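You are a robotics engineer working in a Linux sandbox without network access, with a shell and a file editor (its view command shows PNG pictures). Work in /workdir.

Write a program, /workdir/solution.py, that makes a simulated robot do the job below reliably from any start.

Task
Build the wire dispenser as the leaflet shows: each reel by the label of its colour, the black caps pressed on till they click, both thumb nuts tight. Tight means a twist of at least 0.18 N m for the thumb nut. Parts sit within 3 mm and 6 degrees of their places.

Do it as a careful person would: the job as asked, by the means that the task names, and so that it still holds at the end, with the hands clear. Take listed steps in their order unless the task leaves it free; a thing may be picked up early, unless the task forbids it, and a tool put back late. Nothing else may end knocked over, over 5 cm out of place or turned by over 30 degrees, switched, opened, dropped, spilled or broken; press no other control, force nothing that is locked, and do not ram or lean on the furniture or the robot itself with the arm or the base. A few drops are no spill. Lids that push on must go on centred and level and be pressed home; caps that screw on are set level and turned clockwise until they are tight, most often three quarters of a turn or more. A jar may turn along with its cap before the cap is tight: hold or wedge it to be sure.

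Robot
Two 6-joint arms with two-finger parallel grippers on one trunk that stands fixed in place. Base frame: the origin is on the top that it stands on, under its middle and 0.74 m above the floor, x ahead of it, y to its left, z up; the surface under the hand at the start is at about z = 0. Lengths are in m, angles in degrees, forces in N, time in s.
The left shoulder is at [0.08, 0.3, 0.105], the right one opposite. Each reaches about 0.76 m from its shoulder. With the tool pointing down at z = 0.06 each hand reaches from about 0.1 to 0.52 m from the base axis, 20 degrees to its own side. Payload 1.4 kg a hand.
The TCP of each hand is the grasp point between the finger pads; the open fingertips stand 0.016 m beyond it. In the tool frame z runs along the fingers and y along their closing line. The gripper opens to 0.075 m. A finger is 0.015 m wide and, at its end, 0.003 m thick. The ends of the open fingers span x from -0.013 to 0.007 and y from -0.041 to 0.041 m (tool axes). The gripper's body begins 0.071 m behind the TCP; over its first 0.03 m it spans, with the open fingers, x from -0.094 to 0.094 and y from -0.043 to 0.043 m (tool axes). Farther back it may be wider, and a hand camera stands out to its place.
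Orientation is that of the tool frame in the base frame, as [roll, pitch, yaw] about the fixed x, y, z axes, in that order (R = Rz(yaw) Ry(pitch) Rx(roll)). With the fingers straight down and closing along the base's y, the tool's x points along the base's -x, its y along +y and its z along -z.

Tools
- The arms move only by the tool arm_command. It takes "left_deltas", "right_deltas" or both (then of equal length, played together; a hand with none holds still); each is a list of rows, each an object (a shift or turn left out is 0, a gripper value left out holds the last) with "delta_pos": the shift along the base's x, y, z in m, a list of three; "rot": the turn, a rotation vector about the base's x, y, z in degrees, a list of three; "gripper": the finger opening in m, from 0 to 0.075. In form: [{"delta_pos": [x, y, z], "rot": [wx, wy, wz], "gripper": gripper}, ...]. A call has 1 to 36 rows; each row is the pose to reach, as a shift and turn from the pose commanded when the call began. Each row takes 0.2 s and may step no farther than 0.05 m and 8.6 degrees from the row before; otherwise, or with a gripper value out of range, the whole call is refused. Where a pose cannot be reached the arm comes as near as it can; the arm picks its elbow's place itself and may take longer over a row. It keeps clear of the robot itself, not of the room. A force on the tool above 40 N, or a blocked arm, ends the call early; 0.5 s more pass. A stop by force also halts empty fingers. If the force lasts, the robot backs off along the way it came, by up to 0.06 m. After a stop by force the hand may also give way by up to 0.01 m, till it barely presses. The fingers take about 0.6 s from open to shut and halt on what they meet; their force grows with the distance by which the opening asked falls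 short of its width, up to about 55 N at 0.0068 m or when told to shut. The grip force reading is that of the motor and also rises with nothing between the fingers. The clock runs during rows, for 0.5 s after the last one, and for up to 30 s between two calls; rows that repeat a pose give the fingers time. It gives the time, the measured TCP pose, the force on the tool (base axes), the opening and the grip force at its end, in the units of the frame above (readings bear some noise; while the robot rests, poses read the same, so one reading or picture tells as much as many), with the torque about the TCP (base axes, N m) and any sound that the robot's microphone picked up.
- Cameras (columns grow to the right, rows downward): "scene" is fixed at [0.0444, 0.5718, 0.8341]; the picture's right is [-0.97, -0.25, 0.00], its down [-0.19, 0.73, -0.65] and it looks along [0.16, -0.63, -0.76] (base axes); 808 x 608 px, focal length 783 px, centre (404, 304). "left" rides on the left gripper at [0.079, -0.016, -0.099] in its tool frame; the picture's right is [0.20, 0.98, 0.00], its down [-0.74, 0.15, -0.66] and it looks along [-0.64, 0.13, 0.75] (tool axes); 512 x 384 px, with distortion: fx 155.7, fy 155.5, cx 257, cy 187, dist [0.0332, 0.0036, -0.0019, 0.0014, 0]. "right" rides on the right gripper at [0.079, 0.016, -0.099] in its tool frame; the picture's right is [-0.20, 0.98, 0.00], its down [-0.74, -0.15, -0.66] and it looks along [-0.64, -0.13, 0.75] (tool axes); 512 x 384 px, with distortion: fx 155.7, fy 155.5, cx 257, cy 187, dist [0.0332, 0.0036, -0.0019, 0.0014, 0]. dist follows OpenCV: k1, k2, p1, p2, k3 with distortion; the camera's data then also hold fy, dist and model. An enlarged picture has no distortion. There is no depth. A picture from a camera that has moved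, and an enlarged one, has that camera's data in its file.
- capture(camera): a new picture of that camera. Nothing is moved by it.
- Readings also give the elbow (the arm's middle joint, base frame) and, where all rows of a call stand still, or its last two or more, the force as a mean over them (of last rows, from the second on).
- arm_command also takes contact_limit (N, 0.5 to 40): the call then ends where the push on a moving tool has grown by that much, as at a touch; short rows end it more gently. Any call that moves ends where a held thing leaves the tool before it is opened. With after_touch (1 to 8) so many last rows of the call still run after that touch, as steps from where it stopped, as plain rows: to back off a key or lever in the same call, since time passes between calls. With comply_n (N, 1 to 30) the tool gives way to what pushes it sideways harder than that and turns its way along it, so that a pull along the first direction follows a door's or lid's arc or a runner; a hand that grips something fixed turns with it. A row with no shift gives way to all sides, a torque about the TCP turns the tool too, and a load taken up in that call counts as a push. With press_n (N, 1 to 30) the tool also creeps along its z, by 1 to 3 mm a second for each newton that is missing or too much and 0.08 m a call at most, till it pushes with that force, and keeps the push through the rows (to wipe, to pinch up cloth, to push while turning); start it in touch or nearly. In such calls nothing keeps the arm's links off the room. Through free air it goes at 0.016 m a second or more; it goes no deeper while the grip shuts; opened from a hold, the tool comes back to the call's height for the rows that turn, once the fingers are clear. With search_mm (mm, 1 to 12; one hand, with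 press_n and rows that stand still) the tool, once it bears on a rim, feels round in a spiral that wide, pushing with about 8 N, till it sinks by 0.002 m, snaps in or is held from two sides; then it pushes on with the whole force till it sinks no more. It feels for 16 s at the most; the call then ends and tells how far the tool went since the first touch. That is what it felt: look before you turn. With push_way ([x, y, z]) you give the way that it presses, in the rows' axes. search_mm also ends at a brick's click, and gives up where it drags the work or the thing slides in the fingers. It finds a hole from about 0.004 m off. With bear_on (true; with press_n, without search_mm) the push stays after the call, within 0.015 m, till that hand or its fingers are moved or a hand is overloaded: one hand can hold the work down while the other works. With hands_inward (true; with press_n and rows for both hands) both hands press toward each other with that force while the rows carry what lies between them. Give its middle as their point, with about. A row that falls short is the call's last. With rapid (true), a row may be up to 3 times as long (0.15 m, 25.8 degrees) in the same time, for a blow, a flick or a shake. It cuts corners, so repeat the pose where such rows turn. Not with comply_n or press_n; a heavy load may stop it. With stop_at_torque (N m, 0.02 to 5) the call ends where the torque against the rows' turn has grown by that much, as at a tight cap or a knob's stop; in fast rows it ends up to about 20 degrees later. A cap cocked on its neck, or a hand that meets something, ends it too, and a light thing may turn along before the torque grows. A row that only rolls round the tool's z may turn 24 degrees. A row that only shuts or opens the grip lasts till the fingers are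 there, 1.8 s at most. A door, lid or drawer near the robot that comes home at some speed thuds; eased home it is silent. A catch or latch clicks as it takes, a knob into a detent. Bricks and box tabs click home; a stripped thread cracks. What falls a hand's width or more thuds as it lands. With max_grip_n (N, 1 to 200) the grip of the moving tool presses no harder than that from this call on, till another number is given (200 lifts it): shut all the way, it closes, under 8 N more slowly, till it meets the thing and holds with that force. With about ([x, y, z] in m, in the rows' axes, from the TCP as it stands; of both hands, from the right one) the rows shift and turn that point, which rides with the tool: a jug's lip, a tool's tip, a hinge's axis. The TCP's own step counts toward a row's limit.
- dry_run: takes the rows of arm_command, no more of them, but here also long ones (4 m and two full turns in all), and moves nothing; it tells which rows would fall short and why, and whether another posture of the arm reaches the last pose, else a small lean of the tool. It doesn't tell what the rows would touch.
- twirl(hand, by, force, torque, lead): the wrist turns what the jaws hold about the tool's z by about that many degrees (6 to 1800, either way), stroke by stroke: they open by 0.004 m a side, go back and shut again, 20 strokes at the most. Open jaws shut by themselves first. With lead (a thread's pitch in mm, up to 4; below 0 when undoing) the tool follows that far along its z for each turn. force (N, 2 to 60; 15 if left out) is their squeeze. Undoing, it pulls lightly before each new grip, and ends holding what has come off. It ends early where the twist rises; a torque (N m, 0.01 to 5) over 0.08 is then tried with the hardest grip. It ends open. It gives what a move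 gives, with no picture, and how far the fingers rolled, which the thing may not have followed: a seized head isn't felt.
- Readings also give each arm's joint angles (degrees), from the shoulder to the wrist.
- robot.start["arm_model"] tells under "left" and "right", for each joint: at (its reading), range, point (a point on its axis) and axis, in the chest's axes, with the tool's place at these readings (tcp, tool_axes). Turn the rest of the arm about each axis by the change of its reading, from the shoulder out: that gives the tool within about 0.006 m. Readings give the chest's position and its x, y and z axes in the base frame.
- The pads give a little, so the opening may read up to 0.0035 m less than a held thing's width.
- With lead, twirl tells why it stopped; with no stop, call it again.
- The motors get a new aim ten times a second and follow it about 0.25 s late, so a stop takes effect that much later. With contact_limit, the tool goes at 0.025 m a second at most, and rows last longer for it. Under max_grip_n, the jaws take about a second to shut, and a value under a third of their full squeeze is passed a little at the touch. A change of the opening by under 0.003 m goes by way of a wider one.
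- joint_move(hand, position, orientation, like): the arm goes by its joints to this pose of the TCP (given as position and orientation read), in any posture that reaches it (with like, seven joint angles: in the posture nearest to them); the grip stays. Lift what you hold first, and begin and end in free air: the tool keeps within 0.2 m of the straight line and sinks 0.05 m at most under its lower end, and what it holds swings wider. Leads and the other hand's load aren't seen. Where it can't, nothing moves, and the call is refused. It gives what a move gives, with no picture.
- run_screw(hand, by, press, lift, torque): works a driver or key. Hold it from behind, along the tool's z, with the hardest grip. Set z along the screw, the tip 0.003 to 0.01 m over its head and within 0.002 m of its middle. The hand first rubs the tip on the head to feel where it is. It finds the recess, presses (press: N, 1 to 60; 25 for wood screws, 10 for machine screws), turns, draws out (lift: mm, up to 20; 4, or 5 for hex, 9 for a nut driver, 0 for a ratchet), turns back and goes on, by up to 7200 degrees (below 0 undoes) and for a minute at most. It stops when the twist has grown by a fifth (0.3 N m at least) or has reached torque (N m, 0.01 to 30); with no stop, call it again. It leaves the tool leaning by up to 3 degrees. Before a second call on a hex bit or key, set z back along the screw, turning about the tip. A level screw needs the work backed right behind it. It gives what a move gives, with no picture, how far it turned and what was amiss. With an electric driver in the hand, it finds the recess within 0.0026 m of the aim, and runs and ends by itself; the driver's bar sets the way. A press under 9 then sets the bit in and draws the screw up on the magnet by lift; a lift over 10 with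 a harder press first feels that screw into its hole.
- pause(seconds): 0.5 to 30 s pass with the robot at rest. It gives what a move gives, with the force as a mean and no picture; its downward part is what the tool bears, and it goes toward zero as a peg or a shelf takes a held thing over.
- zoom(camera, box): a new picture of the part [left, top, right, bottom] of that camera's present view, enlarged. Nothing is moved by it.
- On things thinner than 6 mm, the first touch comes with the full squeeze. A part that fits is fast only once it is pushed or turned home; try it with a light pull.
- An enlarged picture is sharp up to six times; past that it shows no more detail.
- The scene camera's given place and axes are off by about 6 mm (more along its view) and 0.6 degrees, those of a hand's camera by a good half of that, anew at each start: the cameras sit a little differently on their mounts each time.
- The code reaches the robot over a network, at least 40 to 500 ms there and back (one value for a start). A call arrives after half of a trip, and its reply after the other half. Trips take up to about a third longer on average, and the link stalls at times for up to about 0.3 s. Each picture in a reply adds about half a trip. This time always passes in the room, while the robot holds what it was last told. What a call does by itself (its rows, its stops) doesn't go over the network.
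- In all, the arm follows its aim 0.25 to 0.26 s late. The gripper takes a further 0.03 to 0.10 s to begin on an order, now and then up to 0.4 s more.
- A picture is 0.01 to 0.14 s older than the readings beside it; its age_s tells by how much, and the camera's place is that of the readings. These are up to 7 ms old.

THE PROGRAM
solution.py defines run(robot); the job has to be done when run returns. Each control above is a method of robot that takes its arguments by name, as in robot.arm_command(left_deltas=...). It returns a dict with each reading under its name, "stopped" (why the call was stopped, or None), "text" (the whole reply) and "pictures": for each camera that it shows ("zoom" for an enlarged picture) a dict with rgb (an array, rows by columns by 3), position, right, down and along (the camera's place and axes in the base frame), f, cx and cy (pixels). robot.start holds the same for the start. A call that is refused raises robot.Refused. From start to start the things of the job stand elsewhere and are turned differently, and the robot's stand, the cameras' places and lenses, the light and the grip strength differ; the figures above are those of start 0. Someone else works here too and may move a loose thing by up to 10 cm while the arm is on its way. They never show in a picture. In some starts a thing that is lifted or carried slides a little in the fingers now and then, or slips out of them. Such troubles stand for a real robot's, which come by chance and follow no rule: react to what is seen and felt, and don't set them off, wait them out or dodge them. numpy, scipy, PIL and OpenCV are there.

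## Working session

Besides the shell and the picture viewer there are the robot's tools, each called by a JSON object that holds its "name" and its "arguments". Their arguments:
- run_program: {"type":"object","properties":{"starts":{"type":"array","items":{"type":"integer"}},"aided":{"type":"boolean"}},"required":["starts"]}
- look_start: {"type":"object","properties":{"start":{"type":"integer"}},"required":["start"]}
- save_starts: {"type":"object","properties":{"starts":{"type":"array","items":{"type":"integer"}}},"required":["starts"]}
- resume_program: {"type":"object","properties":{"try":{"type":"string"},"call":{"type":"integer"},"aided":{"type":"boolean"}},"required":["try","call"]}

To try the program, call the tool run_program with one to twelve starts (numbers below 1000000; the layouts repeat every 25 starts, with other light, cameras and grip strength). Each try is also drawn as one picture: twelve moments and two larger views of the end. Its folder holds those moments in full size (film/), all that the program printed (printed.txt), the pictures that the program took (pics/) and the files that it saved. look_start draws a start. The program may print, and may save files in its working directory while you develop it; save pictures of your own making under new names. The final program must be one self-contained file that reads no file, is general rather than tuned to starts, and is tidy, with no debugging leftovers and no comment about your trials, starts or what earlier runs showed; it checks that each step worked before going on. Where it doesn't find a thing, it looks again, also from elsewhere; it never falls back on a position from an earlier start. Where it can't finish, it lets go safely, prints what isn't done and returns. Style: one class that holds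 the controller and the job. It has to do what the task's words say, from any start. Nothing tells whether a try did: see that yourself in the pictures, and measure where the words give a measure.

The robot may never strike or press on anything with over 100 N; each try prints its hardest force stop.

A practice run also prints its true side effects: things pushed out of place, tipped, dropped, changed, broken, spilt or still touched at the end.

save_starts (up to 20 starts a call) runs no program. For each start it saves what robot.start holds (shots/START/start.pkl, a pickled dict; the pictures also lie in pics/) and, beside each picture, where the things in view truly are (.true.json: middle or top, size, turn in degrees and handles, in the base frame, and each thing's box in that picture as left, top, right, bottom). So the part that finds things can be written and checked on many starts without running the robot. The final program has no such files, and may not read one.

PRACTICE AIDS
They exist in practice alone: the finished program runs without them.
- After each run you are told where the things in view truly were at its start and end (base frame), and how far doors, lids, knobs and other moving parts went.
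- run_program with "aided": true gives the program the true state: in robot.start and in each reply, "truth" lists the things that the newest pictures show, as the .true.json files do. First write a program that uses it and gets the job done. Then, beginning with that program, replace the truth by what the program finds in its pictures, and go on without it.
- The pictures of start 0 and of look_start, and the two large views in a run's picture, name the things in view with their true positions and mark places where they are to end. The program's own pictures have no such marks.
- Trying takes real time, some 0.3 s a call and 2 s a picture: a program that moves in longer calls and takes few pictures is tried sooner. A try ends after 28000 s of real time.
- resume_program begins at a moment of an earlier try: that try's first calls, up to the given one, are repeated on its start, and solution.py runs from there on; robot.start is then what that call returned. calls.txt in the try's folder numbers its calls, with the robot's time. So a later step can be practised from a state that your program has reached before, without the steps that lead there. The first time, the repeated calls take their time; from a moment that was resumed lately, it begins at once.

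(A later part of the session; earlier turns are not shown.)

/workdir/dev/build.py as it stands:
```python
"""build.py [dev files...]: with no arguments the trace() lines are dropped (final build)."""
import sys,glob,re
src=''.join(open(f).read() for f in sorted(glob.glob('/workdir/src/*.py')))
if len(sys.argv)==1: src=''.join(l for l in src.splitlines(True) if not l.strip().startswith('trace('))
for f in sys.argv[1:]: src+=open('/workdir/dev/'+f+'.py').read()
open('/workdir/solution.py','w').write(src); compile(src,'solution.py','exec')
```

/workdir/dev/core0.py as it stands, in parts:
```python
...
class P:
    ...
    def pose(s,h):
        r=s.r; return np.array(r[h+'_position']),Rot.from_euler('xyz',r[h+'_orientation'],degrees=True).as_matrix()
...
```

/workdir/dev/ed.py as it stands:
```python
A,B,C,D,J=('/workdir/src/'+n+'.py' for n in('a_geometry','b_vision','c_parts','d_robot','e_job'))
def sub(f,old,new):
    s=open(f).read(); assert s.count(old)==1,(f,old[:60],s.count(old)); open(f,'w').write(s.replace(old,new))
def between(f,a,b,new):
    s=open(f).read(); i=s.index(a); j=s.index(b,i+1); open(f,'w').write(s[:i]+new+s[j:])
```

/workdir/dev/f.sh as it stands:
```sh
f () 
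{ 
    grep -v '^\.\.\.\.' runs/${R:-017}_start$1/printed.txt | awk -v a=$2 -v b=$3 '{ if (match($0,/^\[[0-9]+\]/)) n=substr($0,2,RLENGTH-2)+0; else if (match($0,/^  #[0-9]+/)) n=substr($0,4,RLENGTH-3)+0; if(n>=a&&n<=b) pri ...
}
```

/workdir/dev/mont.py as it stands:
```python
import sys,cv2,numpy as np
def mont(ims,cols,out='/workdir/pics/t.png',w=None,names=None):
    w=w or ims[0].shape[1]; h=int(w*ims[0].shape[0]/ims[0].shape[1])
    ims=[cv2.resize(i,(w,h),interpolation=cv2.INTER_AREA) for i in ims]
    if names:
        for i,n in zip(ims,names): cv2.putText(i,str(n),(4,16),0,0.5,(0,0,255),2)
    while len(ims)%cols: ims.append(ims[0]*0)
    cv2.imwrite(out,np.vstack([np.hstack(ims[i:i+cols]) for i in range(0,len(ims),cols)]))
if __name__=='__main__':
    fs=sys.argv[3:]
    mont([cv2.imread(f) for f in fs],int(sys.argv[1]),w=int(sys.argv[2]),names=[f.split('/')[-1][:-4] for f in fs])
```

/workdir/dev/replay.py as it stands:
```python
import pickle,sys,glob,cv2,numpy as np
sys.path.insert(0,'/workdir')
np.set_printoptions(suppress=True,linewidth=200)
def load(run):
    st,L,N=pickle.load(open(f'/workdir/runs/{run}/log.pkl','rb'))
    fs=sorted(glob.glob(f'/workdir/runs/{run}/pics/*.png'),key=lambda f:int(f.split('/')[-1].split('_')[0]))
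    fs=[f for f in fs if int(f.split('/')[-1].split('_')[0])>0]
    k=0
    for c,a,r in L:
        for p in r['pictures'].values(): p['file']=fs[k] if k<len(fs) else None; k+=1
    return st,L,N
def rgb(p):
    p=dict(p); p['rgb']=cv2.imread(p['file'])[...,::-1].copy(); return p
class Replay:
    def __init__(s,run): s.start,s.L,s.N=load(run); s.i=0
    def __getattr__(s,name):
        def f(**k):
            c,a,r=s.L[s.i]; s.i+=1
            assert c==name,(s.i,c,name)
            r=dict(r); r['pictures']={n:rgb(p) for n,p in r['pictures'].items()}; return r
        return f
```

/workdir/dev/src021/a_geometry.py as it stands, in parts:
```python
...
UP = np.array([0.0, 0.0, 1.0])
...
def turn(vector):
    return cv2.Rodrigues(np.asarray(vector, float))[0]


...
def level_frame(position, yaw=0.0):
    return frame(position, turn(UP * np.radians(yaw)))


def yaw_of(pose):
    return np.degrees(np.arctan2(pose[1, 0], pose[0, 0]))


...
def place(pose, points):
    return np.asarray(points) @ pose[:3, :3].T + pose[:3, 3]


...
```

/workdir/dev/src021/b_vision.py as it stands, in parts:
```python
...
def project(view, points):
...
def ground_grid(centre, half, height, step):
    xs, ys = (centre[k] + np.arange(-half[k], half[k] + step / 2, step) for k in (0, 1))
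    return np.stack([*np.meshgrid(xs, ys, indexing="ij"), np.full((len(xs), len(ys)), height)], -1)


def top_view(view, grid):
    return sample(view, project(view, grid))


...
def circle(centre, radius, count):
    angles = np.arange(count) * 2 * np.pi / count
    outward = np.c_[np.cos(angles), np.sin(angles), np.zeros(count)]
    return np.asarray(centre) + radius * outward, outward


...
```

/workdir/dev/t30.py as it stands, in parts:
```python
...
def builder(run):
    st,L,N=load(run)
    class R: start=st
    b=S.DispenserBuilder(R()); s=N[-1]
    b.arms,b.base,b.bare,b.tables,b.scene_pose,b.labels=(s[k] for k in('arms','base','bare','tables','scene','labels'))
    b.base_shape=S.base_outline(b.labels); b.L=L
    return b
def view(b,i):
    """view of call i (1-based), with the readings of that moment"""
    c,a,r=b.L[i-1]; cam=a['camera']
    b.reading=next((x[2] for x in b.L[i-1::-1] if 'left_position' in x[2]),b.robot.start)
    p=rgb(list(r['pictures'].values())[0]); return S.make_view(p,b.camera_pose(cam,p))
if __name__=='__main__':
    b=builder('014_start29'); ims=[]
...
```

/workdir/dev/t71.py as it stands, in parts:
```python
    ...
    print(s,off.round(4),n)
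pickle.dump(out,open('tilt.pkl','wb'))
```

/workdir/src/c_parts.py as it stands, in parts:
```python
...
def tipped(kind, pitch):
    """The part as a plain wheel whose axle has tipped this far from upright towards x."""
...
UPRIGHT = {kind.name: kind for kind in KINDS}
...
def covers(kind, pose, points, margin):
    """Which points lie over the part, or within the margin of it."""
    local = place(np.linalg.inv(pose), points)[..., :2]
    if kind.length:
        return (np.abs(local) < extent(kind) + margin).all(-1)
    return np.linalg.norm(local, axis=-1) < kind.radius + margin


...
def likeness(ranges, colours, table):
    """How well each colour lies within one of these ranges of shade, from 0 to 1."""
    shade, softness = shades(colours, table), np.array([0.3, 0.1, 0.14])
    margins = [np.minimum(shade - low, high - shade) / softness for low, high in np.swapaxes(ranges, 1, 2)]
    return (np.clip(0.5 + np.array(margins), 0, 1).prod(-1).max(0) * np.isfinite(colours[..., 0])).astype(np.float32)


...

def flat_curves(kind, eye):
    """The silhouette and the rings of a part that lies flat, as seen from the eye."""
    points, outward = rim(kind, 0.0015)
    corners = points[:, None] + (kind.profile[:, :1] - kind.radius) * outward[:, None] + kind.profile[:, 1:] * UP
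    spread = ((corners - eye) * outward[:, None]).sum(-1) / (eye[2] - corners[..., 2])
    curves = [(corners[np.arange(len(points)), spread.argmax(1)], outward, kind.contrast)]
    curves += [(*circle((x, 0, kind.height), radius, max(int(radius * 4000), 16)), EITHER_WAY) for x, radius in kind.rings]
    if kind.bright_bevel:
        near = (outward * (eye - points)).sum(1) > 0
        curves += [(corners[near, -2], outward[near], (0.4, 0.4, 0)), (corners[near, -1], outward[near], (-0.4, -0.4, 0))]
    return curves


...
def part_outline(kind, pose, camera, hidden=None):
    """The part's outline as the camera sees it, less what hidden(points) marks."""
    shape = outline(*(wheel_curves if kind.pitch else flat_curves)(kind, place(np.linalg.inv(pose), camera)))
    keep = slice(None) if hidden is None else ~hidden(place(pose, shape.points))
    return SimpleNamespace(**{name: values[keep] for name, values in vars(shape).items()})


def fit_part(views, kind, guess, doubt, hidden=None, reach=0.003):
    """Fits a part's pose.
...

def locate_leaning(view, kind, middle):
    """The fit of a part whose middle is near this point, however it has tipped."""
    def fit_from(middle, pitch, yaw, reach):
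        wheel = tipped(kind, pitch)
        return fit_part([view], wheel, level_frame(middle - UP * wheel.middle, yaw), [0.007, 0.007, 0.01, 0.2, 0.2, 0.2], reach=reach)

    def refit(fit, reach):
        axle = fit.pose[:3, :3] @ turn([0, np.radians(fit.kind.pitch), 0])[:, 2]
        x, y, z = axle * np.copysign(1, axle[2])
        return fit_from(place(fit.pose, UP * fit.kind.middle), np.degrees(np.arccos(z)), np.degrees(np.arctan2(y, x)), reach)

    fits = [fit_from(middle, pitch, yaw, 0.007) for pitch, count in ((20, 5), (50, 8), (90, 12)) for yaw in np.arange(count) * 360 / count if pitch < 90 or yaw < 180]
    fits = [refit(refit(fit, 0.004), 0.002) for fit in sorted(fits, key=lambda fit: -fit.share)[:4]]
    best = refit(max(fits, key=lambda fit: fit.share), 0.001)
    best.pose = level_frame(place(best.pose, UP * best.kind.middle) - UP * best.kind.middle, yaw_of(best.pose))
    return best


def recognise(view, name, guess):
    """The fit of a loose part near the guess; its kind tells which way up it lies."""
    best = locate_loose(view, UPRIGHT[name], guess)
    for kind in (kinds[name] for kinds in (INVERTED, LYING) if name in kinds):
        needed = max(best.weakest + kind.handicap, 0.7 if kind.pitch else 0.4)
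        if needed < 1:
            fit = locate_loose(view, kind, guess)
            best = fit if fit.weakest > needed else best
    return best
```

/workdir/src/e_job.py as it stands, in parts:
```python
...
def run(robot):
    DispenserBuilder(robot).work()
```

View /workdir/pics/t.png

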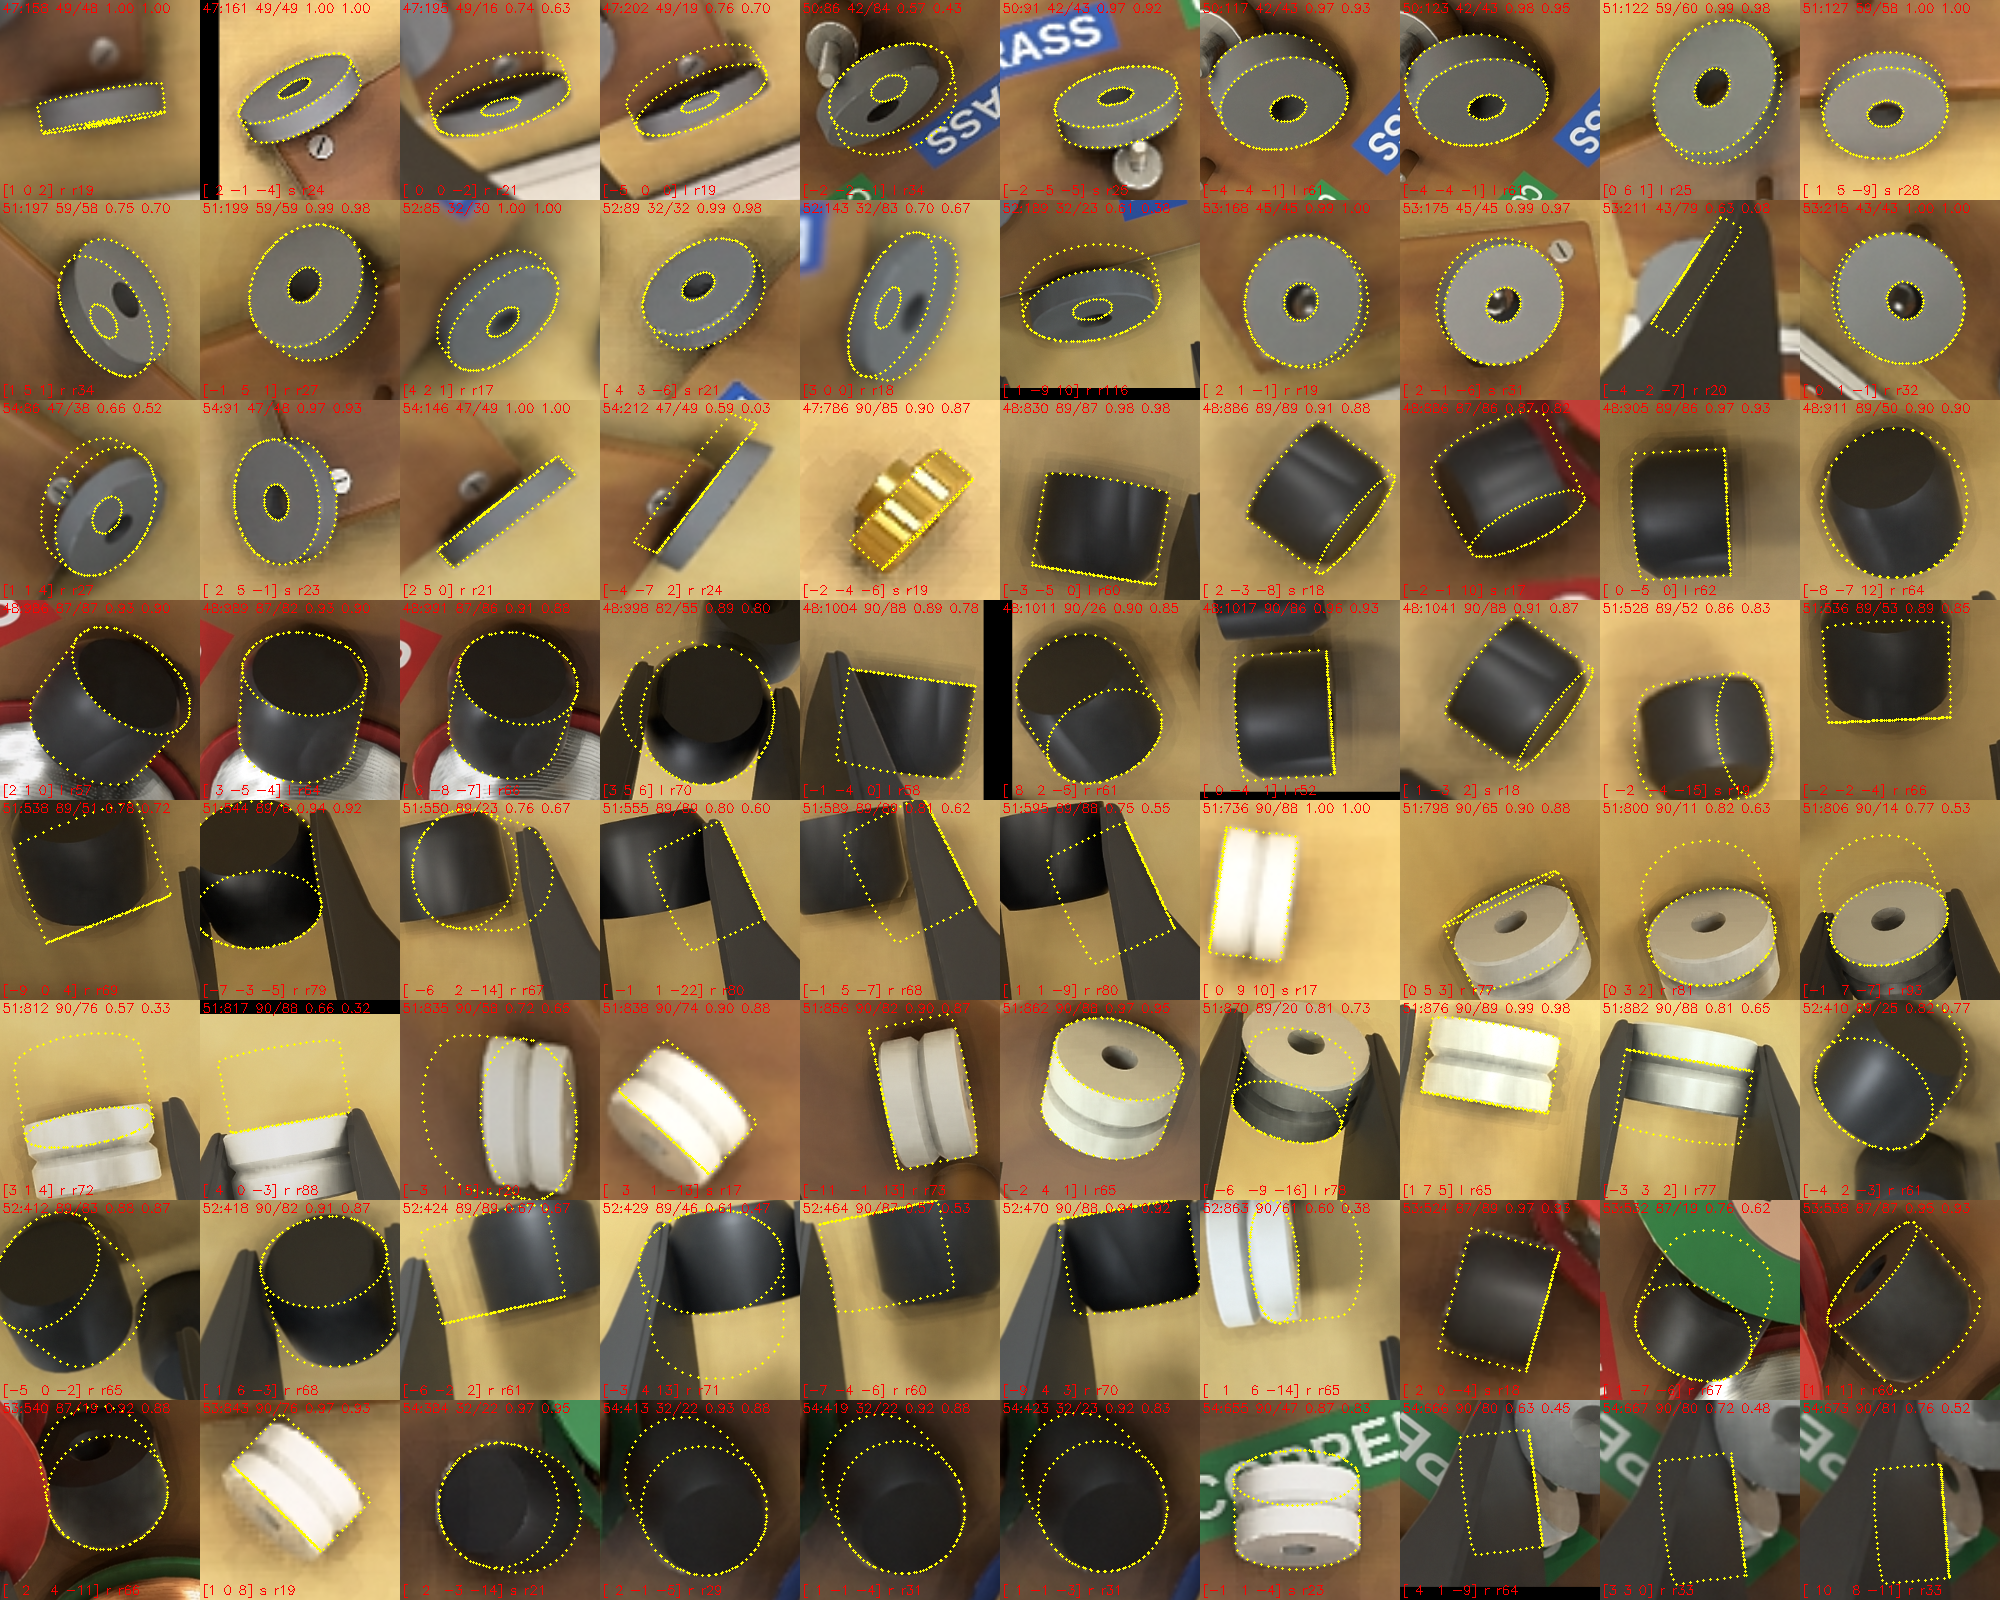

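```bash
cd /workdir && cat > /tmp/e3.py <<'E'
from ed import *
between(C,"def locate_leaning(view, kind, middle):","def recognise(",'''def locate_leaning(view, kind, middle):
    """The fit of a wide part whose middle is near this point, however it has tipped."""
    def fit_from(middle, axle, reach):
        x, y, z = axle * np.copysign(1, axle[2])
        wheel = tipped(kind, np.degrees(np.arctan2(np.hypot(x, y), z)))
        guess = level_frame(middle - UP * wheel.middle, np.degrees(np.arctan2(y, x)))
        fit = fit_part([view], wheel, guess, [0.007, 0.007, 0.01, 0.2, 0.2, 0.2], reach=reach)
        fit.middle, fit.axle = place(fit.pose, UP * wheel.middle), fit.pose[:3, :3] @ turn([0, np.radians(wheel.pitch), 0])[:, 2]
        return fit

    def best_of(fits, count, reach):
        return [fit_from(fit.middle, fit.axle, reach) for fit in sorted(fits, key=lambda fit: -fit.share)[:count]]

    ray = (middle - view.pose[:3, 3]) / np.linalg.norm(middle - view.pose[:3, 3])
    axles = np.vstack([circle(UP * rise, 1, count)[0] for rise, count in ((2.7, 5), (0.9, 8), (0.25, 9))])
    fits = best_of([fit_from(middle, axle, 0.007) for axle in axles], 5, 0.005)
    fits += [fit_from(fit.middle, fit.axle - 2 * (fit.axle @ ray) * ray, 0.004) for fit in fits]    # mirror images look much alike
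    best, = best_of(best_of(fits, 3, 0.002), 1, 0.001)
    best.pose = level_frame(best.middle - UP * best.kind.middle, yaw_of(best.pose))
    return best


''')
sub(C,"def flat_curves(kind, eye):",'''def spot_patches(view, table, kind, grid, known):
    """The middles of the plainest patches of a part's colour and size, leaving out the grid's known points."""
    cells = kind.radius / np.linalg.norm(grid[0, 1] - grid[0, 0])
    alike = likeness(kind.shades, top_view(view, grid), table) * ~known
    plain, middles = cv2.GaussianBlur(alike, (0, 0), 0.7 * cells) - cv2.GaussianBlur(alike, (0, 0), 1.6 * cells), []
    while plain.max() > 0.05 and len(middles) < 3:
        near = np.linalg.norm(grid - grid.reshape(-1, 3)[plain.argmax()], axis=-1) < 1.5 * kind.radius
        middles.append(np.average(grid[near], 0, alike[near] + 1e-6))
        plain[near] = 0
    return middles


def flat_curves(kind, eye):''')
E
PYTHONPATH=dev python3 /tmp/e3.py && python3 dev/build.py hook && cd dev && cat > t73.py <<'E'
"""patch spotter + leaning fit on the scan views after drops"""
from t30 import *
import pickle,time,collections
from multiprocessing import Pool
D=pickle.load(open('tilt.pkl','rb'))
from types import SimpleNamespace as NS
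def job(run):
    b=builder(run); res=[]; N=load(run)[2]
    for n in N:
        if n['what']!='drop' or not('washer' in n['name'] or 'reel' in n['name']): continue
        k=S.UPRIGHT[n['name']]; fitted=n['fitted']
        calls=[i for i in range(n['call'],n['call']+48) if i<=len(b.L) and b.L[i-1][0]=='zoom'][:16]
        for i in calls:
            cam=b.L[i-1][1]['camera']; v=view(b,i); eye=v.pose[:3,3]
            if cam=='scene':
                ray=v.pose[:3,:3]@np.r_[(np.array(v.rgb.shape[1::-1])/2-v.centre)/v.focal,1]; c=eye-ray*eye[2]/ray[2]
                c=min(S.TILES,key=lambda t:np.linalg.norm(t-c[:2])); half=np.add(S.TILE_HALF,.03)
            else: c=b.base[:2,3]; half=np.add(S.BASE_HALF,.06)
            grid=S.ground_grid(c,half,.024,.002); known=np.zeros(grid.shape[:2],bool)
            for d in fitted:
                if d.kind.name==k.name:
                    for z in (0,k.height): known|=S.covers(k,d.pose,eye+(grid-eye)*(d.pose[2,3]+z-eye[2])/(grid[...,2:]-eye[2]),.001)
            T=[(x[5],x[6]) for x in D if x[0]==run and x[1]==i and x[4]==k.name]
            for m in S.spot_patches(v,b.tables[cam],k,grid,known):
                f=S.locate_leaning(v,k,m)
                px=S.project(v,m); rad=k.radius*v.focal[0]/((m-eye)@v.pose[:3,2])
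                tr=[t for t in T if np.linalg.norm(S.project(v,t[0])-px)<rad*1.2]
                im=v.rgb[...,::-1].astype(np.uint8).copy(); sh=S.part_outline(f.kind,f.pose,eye)
                z=200/(rad*3.6); M=np.array([[z,0,100-z*px[0]],[0,z,100-z*px[1]]]); im=cv2.warpAffine(im,M,(200,200))
                for p in S.project(v,S.place(f.pose,sh.points)): cv2.circle(im,tuple((M@np.r_[p,1]).round().astype(int).tolist()),1,(0,255,255),-1)
                cv2.putText(im,f"{run[-2:]}:{i} {tr[0][1] if tr else '-'}/{f.kind.pitch:.0f} {f.share:.2f} {f.weakest:.2f}",(2,12),0,.42,(0,0,255),1)
                cv2.putText(im,f"{k.name[:4]} {cam[0]} z{f.pose[2,3]*1000:.0f}",(2,194),0,.42,(0,0,255),1)
                res.append((bool(tr),f.share,f.weakest,f.kind.pitch,f.pose[2,3],im))
    return res
if __name__=='__main__':
    R=sum(Pool(2).map(job,sorted({d[0] for d in D})),[])
    pickle.dump(R,open('t73.pkl','wb')); print(len(R))
    A=[r[5] for r in R if r[0]]; Bd=sorted([r for r in R if not r[0] and r[3]>8],key=lambda r:-r[1])
    print(len(A),[round(r[1],2) for r in Bd[:60]])
    mont(A[:50]+[r[5] for r in Bd[:80-len(A[:50])]],10)
E
time OMP_NUM_THREADS=1 python3 t73.py
```

```text
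744
63 [np.float64(1.0), np.float64(1.0), np.float64(1.0), np.float64(0.83), np.float64(0.81), np.float64(0.81), np.float64(0.81), np.float64(0.81), np.float64(0.81), np.float64(0.8), np.float64(0.8), np.float64(0.8), np.float64(0.8), np.float64(0.79), np.float64(0.79), np.float64(0.79), np.float64(0.79), np.float64(0.79), np.float64(0.79), np.float64(0.79), np.float64(0.79), np.float64(0.79), np.float64(0.79), np.float64(0.79), np.float64(0.78), np.float64(0.78), np.float64(0.77), np.float64(0.77), np.float64(0.77), np.float64(0.77), np.float64(0.77), np.float64(0.77), np.float64(0.77), np.float64(0.77), np.float64(0.77), np.float64(0.77), np.float64(0.77), np.float64(0.77), np.float64(0.77), np.float64(0.77), np.float64(0.77), np.float64(0.77), np.float64(0.77), np.float64(0.77), np.float64(0.77), np.float64(0.77), np.float64(0.77), np.float64(0.77), np.float64(0.77), np.float64(0.77), np.float64(0.77), np.float64(0.77), np.float64(0.77), np.float64(0.77), np.float64(0.77), np.float64(0.77), np.float64(0.77), np.float64(0.77), np.float64(0.77), np.float64(0.77)]
real	9m36.408s
user	16m38.729s
sys	0m3.053s
```

View /workdir/pics/t.png

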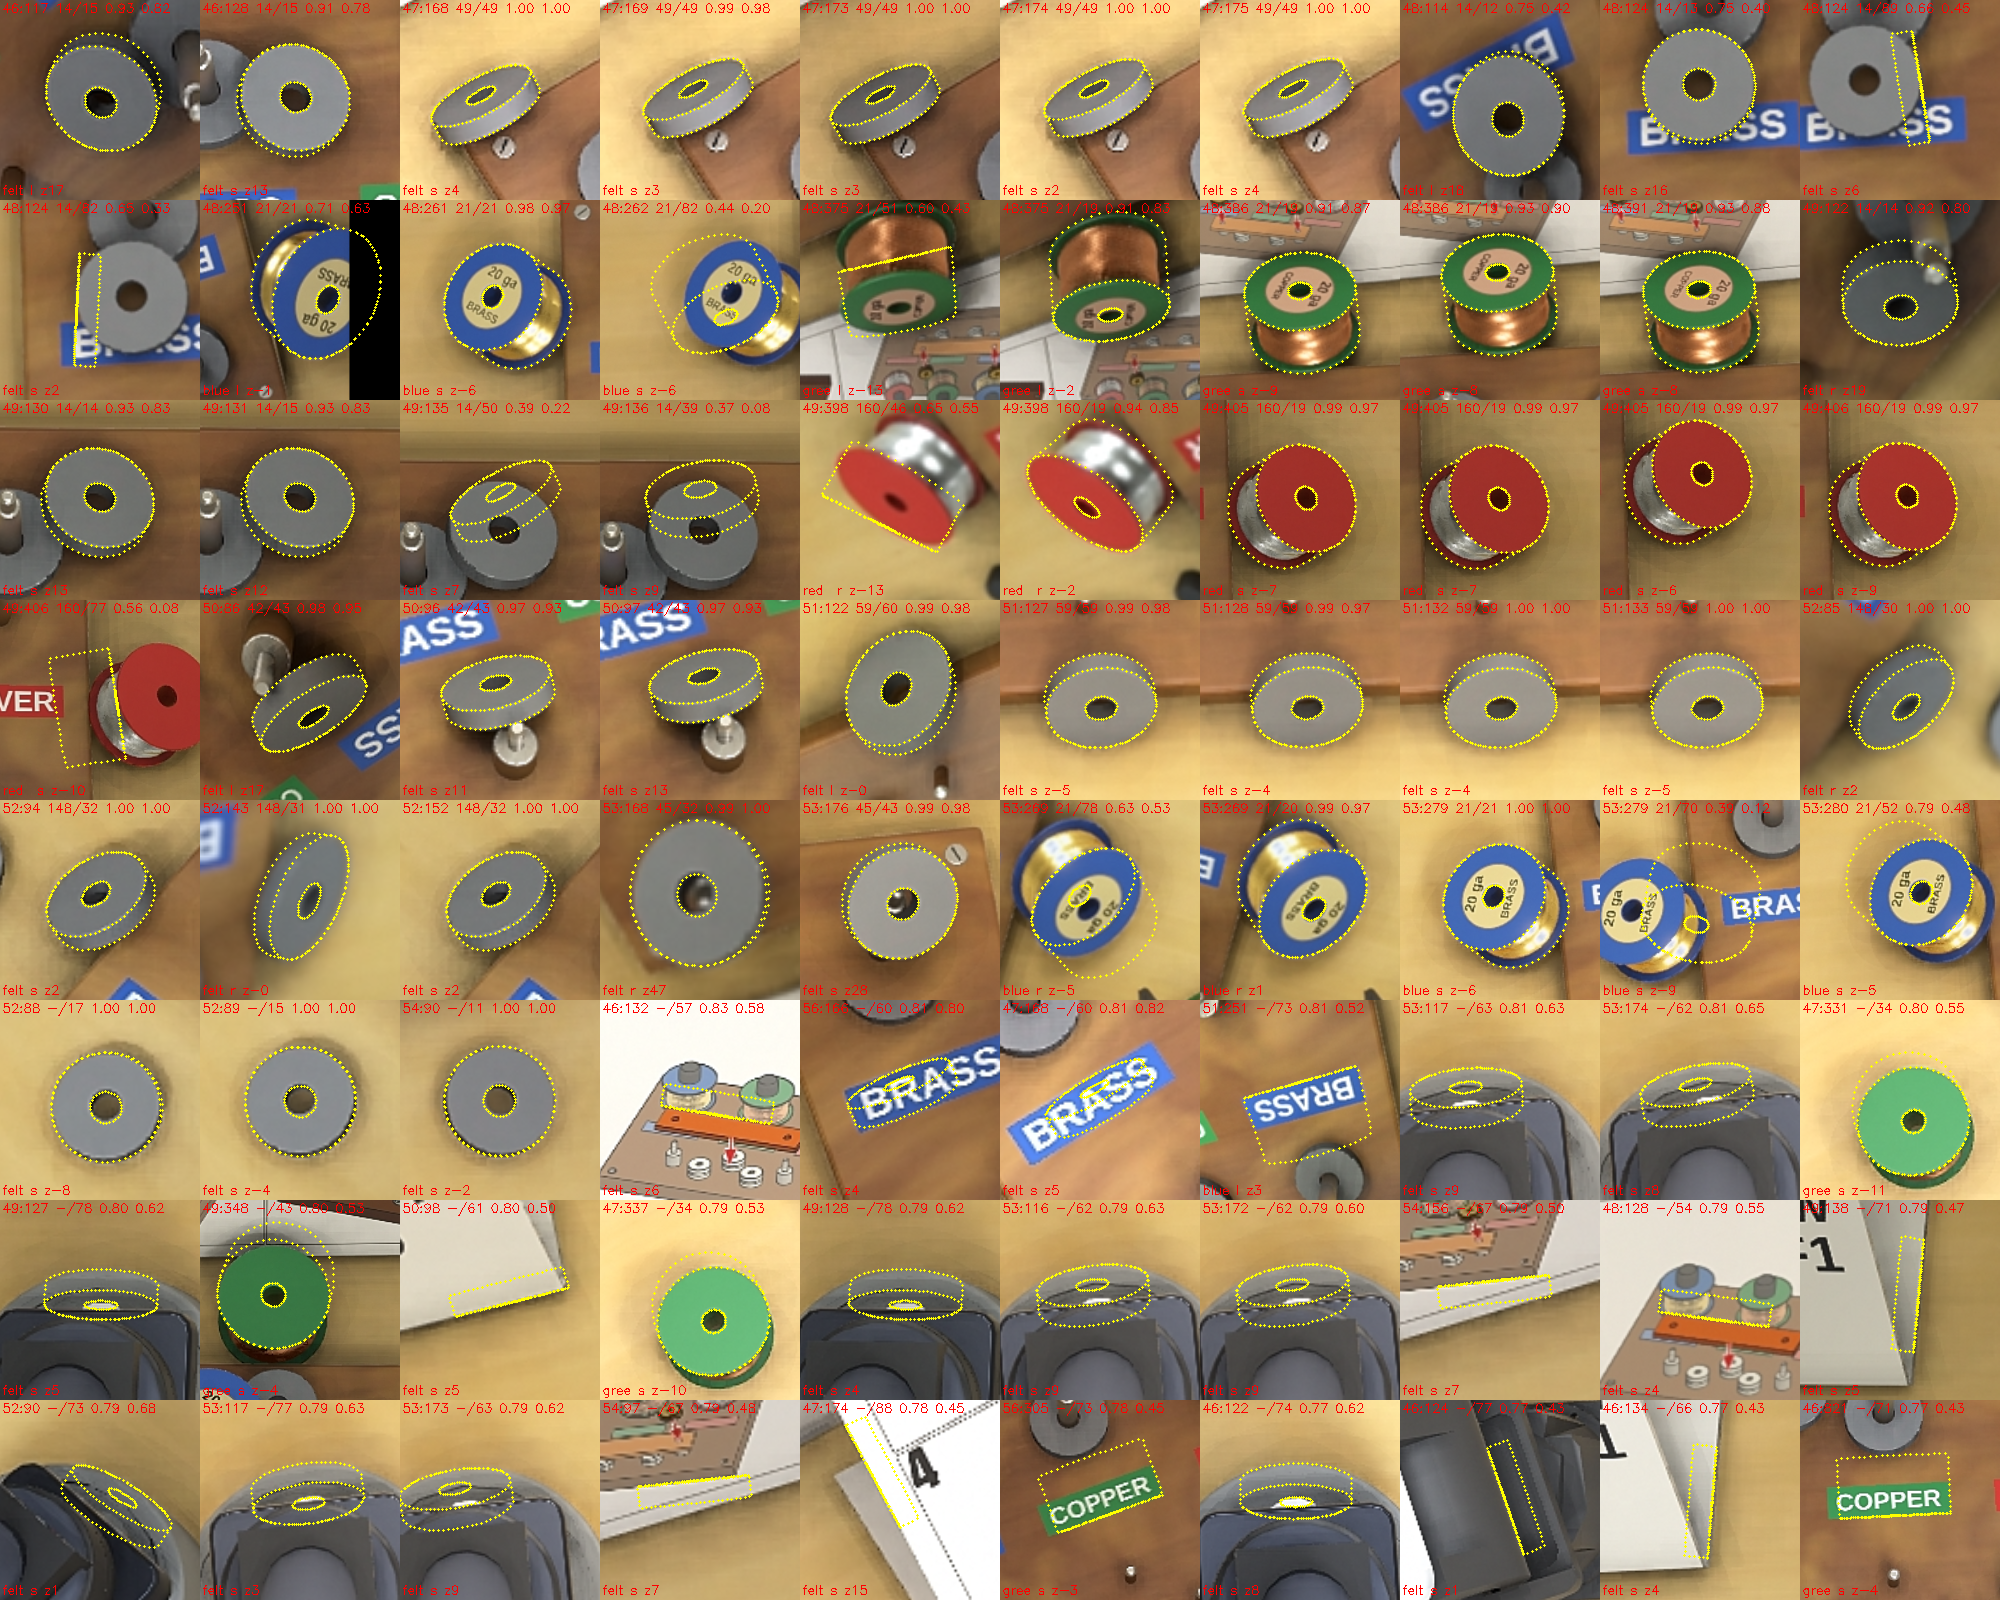

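```bash
cd /workdir && . dev/f.sh; export R=021; for a in "48 894 1083" "53 528 646" "56 619 761"; do set -- $a; echo "-- $1"; f $1 $2 $3 150 | grep -E "pick|loose|take|FAILED|aside|held|  down|#" | head -44; done
```

```text
-- 48
[894] pick black cap [ 0.402 -0.026  0.018] right 129 18 0.45 direct
[898] loose black cap 0.41 [422.9   4.   29.9] [-6.4  1.   3.9] up -0.0
[899] loose black cap 0.37 [317.4 -34.7  12. ] [-2.6  1.3 -6. ] up 0.0
[899] pick black cap [0.21 0.08 0.  ] left -56 12 0.01 direct
[905] loose black cap 0.95 [210.8  76.   -2.2] [-3.2  2.  -2.2] lying 47.1
[905] pick black cap [ 0.211  0.076 -0.002] right 47 18 0.08 direct
[911] loose black cap 0.62 [209.3  80.5   5.9] [-6.1 -4.8  5.9] up -0.0
[911] pick black cap [0.209 0.081 0.006] left -56 12 0.01 direct
[917] loose black cap 0.96 [210.4  75.6  -2.2] [-2.9  1.1 -2.2] lying 47.1
[934] pick black cap [0.21 0.08 0.  ] left -56 12 0.01 direct
[938] loose black cap 0.94 [210.7  75.9  -2.1] [-3.3  1.9 -2.1] lying 46.8
[938] pick black cap [ 0.211  0.076 -0.002] right 47 18 0.08 direct
[944] loose black cap 0.62 [210.   80.1   6.3] [-7.7 -5.8  6.3] up -0.0
[944] pick black cap [0.21  0.08  0.006] left -56 12 0.01 direct
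[950] loose black cap 0.95 [210.5  75.4  -2.2] [-2.5  1.2 -2.2] lying 46.8
[950] pick black cap [ 0.402 -0.026  0.018] right 129 18 0.45 direct
[956] loose black cap 0.37 [315.6 -33.6  10.7] [-4.4  2.4 -7.3] up 0.0
[957] loose black cap 0.38 [422.9   4.1  29.8] [-4.8  1.4  3.8] up -0.0
[959] pick black cap [0.429 0.102 0.018] left -43 12 1.08 direct
[965] loose black cap 0.41 [425.6  36.8  20.3] [ 0.7 -3.4 -5.7] up 0.0
[966] loose black cap 0.38 [409.9  39.7  30.2] [ 6.2 -3.3  4.2] up -0.0
[977] pick black cap [ 0.348 -0.033  0.018] left -19 12 0.08 direct
[980] loose black cap 0.37 [403.8  27.7  28.3] [4.8 6.2 2.3] up 0.0
[981] loose black cap 0.32 [415.4  20.9  22.1] [ 8.7 -1.6  4.1] up -0.0
[983] pick black cap [0.412 0.037 0.026] left -37 12 0.08 direct
[986] loose black cap 0.91 [400.4 -24.2  18.2] [-0.3  1.9  0.2] lying 109.9
[986] pick black cap [ 0.4   -0.024  0.018] left -70 24 0.49 direct
[989] loose black cap 0.89 [399.2 -24.1  19.2] [0.3 1.6 1.2] lying 107.3
[991] loose black cap 0.92 [400.7 -22.8  19.1] [ 1.4  1.3 -0.1] lying 106.0
[994]     down [-1.3 -0.4  0.3]
[995] take -73 24 0.0213 [-0.5, 1.0, 2.9]
[996] aside -0.46 [0.206 0.082 0.   ] -131
[998] held 0.82 0 [ 1.2 -0.1 23.8] [-0.6 -0.1  2.4] 1.3
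[1004] loose black cap 0.38 [205.5  78.6  -0.8] [ 0.8 -1.4 -0.8] up -131.2
[1005] pick black cap [0.205 0.08  0.   ] right 49 18 0.08 direct
[1011] loose black cap 0.57 [210.3  79.5   4.1] [-5.4 -4.5  4.1] up -0.0
[1011] pick black cap [0.21  0.079 0.004] left -56 12 0.01 direct
[1017] loose black cap 0.92 [210.2  74.9  -2.2] [-2.9  1.8 -2.2] lying 47.0
[1017] pick black cap [ 0.21   0.075 -0.002] right 47 18 0.08 direct
[1023] loose black cap 0.61 [210.7  79.4   3.6] [-5.5 -3.4  3.6] up -0.0
[1048] pick black cap [0.236 0.056 0.   ] left -54 12 0.01 direct
[1052] loose black cap 0.97 [235.3  52.9  -2.3] [-2.7  1.9 -2.3] lying 47.9
[1052] pick black cap [ 0.235  0.053 -0.002] right 48 18 0.08 direct
[1058] loose black cap 0.62 [210.2  79.6   3.6] [-3.1 -5.3  3.6] up -0.0
-- 53
[528] pick black cap [ 0.403 -0.235  0.018] right -79 18 1.75 direct
[531] loose black cap 0.43 [ 414.6 -253.8   54.3] [-6.4  3.7 -1.7] up 0.0
[532] loose black cap 0.83 [ 416.9 -219.8   56.9] [ 0.2 -2.2  0.9] lying 38.7
[534] loose black cap 0.26 [ 424.7 -224.5   59.4] [ 7.7 -4.7  2.4] up 38.7
[535] pick black cap [ 0.417 -0.22   0.057] right 39 12 0.33 direct
[538] loose black cap 0.87 [ 403.9 -233.4   13.1] [-0.1 -1.6 -4.9] lying 67.8
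[540] loose black cap 0.95 [ 403.  -230.4    6.3] [-0.9  3.  -6.8] lying 67.2
  #541 t=1267.2 arm_command: stopped in row 6 (right hand): | stopped in row 6 (right hand): the force on the tool passed its limit at 43 N (the readi
  #542 t=1269.7 arm_command: stopped in row 9 (right hand): | stopped in row 9 (right hand): the force on the tool passed its limit at 43 N (the readi
[542] take 68 12 0.0325 [-4.0, 1.1, 16.7]
[543] pick black cap [ 0.403 -0.23   0.006] right 67 18 3.28 direct
[546] loose black cap 0.45 [ 410.8 -212.8   58.7] [-0.2 -9.3  2.7] up -0.0
[547] loose black cap 0.86 [ 399.9 -231.6   17.8] [-3.1 -2.1 -0.2] lying 154.6
[549] loose black cap 0.98 [ 400.3 -234.2   17.6] [ 0.4 -2.7 -0.2] lying 66.4
  #550 t=1291.2 arm_command: None | right hand out of reach, approached as far as the arm can: row 11 (row 11: joint 6 at its end (1 is at the shoulde
  #551 t=1292.1 arm_command: None | right hand out of reach, approached as far as the arm can: row 1 (row 1: joint 6 at its end (1 is at the shoulder)
[551] take -25 18 0.0326 [-3.5, -1.4, -0.8]
[552] pick black cap [ 0.4   -0.234  0.018] right 66 12 2.85 direct
[555] loose black cap 0.88 [ 398.5 -234.1   19. ] [-4.8 -3.9  1. ] lying 153.2
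[557] loose black cap 0.92 [ 401.6 -236.8   17.5] [ 3.1 -2.7 -1.5] lying 57.8
[559] take -27 24 0.0322 [-5.8, 3.1, 10.6]
[560] pick black cap [ 0.402 -0.237  0.017] right 58 0 3.92 direct
[563] loose black cap 0.88 [ 402.9 -233.1   17. ] [-0.7 -3.3 -1. ] lying 67.4
[565] loose black cap 0.88 [ 398.  -235.4   20.7] [-5.  -2.4  3.7] lying 152.4
  #566 t=1341.5 arm_command: None | right hand out of reach, approached as far as the arm can: row 10 (row 10: joint 6 at its end (1 is at the shoulde
  #567 t=1342.4 arm_command: None | right hand out of reach, approached as far as the arm can: row 1 (row 1: joint 6 at its end (1 is at the shoulder)
[567] take 67 6 0.0325 [-3.9, -5.4, 6.9]
[568] pick black cap [ 0.398 -0.235  0.021] right -28 18 2.65 direct
[571] loose black cap 0.93 [ 402.7 -234.    18.9] [-2.6  2.8  0.9] lying 65.6
[573] loose black cap 0.96 [ 398.1 -235.    20. ] [-4.6 -1.   1.1] lying 151.4
  #574 t=1365.1 arm_command: None | right hand out of reach, approached as far as the arm can: row 9 (row 9: joint 6 at its end (1 is at the shoulder)
  #575 t=1366.0 arm_command: None | right hand out of reach, approached as far as the arm can: row 1 (row 1: joint 6 at its end (1 is at the shoulder)
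[575] take 66 12 0.0323 [-3.3, -5.5, 6.2]
[576] pick black cap [ 0.398 -0.235  0.02 ] right -29 24 2.93 direct
[579] loose black cap 0.88 [ 402.4 -235.8   22. ] [-3.3  0.8  4. ] lying 50.8
[581] loose black cap 0.96 [ 402.  -234.3   17.4] [-0.4  1.5 -4.6] lying 67.6
[583] take 51 12 0.0325 [-5.9, 0.7, 28.3]
[584] pick black cap [ 0.402 -0.234  0.017] right 68 12 3.77 direct
[587] loose black cap 0.45 [ 410.5 -204.4   57.2] [-6.8 -2.9  1.2] up -0.0
[588] loose black cap 0.86 [ 402.6 -227.2   12.4] [-0.5  1.1 -5.6] lying 156.4
[590] loose black cap 0.98 [ 402.  -231.5   18.5] [-0.6 -4.3  6.1] lying 66.5
  #591 t=1412.8 arm_command: None | right hand out of reach, approached as far as the arm can: row 11 (row 11: joint 6 at its end (1 is at the shoulde
  #592 t=1413.7 arm_command: None | right hand out of reach, approached as far as the arm can: row 1 (row 1: joint 6 at its end (1 is at the shoulder)
[592] take -24 12 0.033 [-2.7, 0.0, -2.2]
-- 56
[634] pick black cap [ 0.425 -0.149  0.056] right 37 6 0.03 direct
[637] loose black cap 0.73 [ 438.  -158.5   18.9] [-1.7 -0.9  0.9] up 0.0
[639] loose black cap 0.45 [ 437.  -159.7   14.8] [-1.  -1.1 -4.1] up -0.0
[640] pick black cap [ 0.438 -0.159  0.019] right -69 6 0.58 direct
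[643] loose black cap 0.52 [ 358.8 -265.4    6.7] [-0.2 -1.9  6.7] up -0.0
[644] loose black cap 0.17 [ 495.5 -248.1   -5.5] [-2.6 -2.6 -5.5] up 0.0
[644] pick black cap [ 0.439 -0.158  0.018] right -69 6 0.36 direct
[647] loose black cap 0.57 [ 359.  -265.7    6.5] [ 0.7 -3.   6.5] up 0.0
[647] pick black cap [ 0.359 -0.266  0.007] right 67 12 0.12 direct
[650] loose black cap 0.89 [ 437.3 -157.7   15.7] [ 0.9  2.  -2.3] up 0.0
[650] pick black cap [ 0.437 -0.158  0.016] right -69 6 0.37 direct
[653] loose black cap 0.5 [ 358.6 -265.4    6. ] [-0.7 -2.7  6. ] up -0.0
[654] loose black cap 0.24 [ 495.5 -237.6    6. ] [ 0.1 -0.2  6. ] up 0.0
[656] pick black cap [ 0.419 -0.093  0.056] right 75 6 0.06 direct
[659] loose black cap 0.73 [ 438.3 -157.4   19.4] [0.4 0.6 1.4] up -0.0
[659] pick black cap [ 0.438 -0.157  0.019] right -69 6 0.35 direct
[662] loose black cap 0.57 [ 358.9 -264.9    7.2] [-1.4 -2.5  7.2] up 0.0
[662] pick black cap [ 0.359 -0.265  0.007] right 67 12 0.1 direct
[665] loose black cap 0.88 [ 437.5 -156.1   15.3] [-0.1  2.1 -2.7] up 0.0
[665] pick black cap [0.329 0.032 0.018] right 66 12 0.2 direct
[668] loose black cap 0.87 [331.   35.6   8.6] [ 0.4  1.5 -9.4] lying 143.2
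[670] loose black cap 0.27 [327.7  30.9   4.5] [-3.3 -4.7 -4.2] up 143.2
[671] pick black cap [0.331 0.036 0.009] right 143 18 1.65 direct
[674] loose black cap 0.84 [322.1  35.2   8.7] [-0.2  0.9 -9.3] lying 42.8
[676] loose black cap 0.92 [333.4  34.2   8.6] [11.2 -1.  -0.1] lying 115.7
[679]     down [-1.6 -2.   3.2]
[680]     down [-1.5 -1.9  2.5]
[681]     down [-1.7 -2.1  1.8]
[682] take 43 12 0.0243 [-6.7, -5.3, 16.1]
[684] pick black cap [0.333 0.034 0.009] right 116 6 2.0 direct
[687] loose black cap 0.35 [325.3  36.8  15.5] [-0.   0.6 -2.5] up 0.0
[688] loose black cap 0.26 [388.4  32.5  21.7] [9.  2.3 3.7] up -0.0
[688] pick black cap [ 0.329 -0.094  0.018] right 38 12 0.21 direct
[691] loose black cap 0.94 [ 440.1 -157.2   16.4] [ 1.5  0.7 -1.6] up 0.0
[691] pick black cap [ 0.44  -0.157  0.016] right -69 6 0.4 direct
[694] loose black cap 0.54 [ 359.3 -265.9    6.2] [-0.8 -2.7  6.2] up 0.0
[695] loose black cap 0.21 [ 523.  -160.    -0.1] [-6.6 -1.  -0.1] up 0.0
[697] pick black cap [0.396 0.045 0.056] right 16 18 0.09 direct
[700] loose black cap 0.26 [374.1  35.9  15.8] [-2.5  6.8 -2.2] up 0.0
[701] loose black cap 0.24 [375.2  72.9  10.4] [-2.4 -0.2 -7.6] up 0.0
[703] pick black cap [0.383 0.06  0.018] right -12 12 0.31 direct
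[706] loose black cap 0.23 [371.4  34.1  10.9] [-1.2 -0.  -7.1] up 0.0
[707] loose black cap 0.29 [378.6  67.5  26.2] [ 5.5 -0.8  8.2] up 0.0
[712] pick black cap [0.423 0.028 0.056] right 72 18 0.12 direct
```

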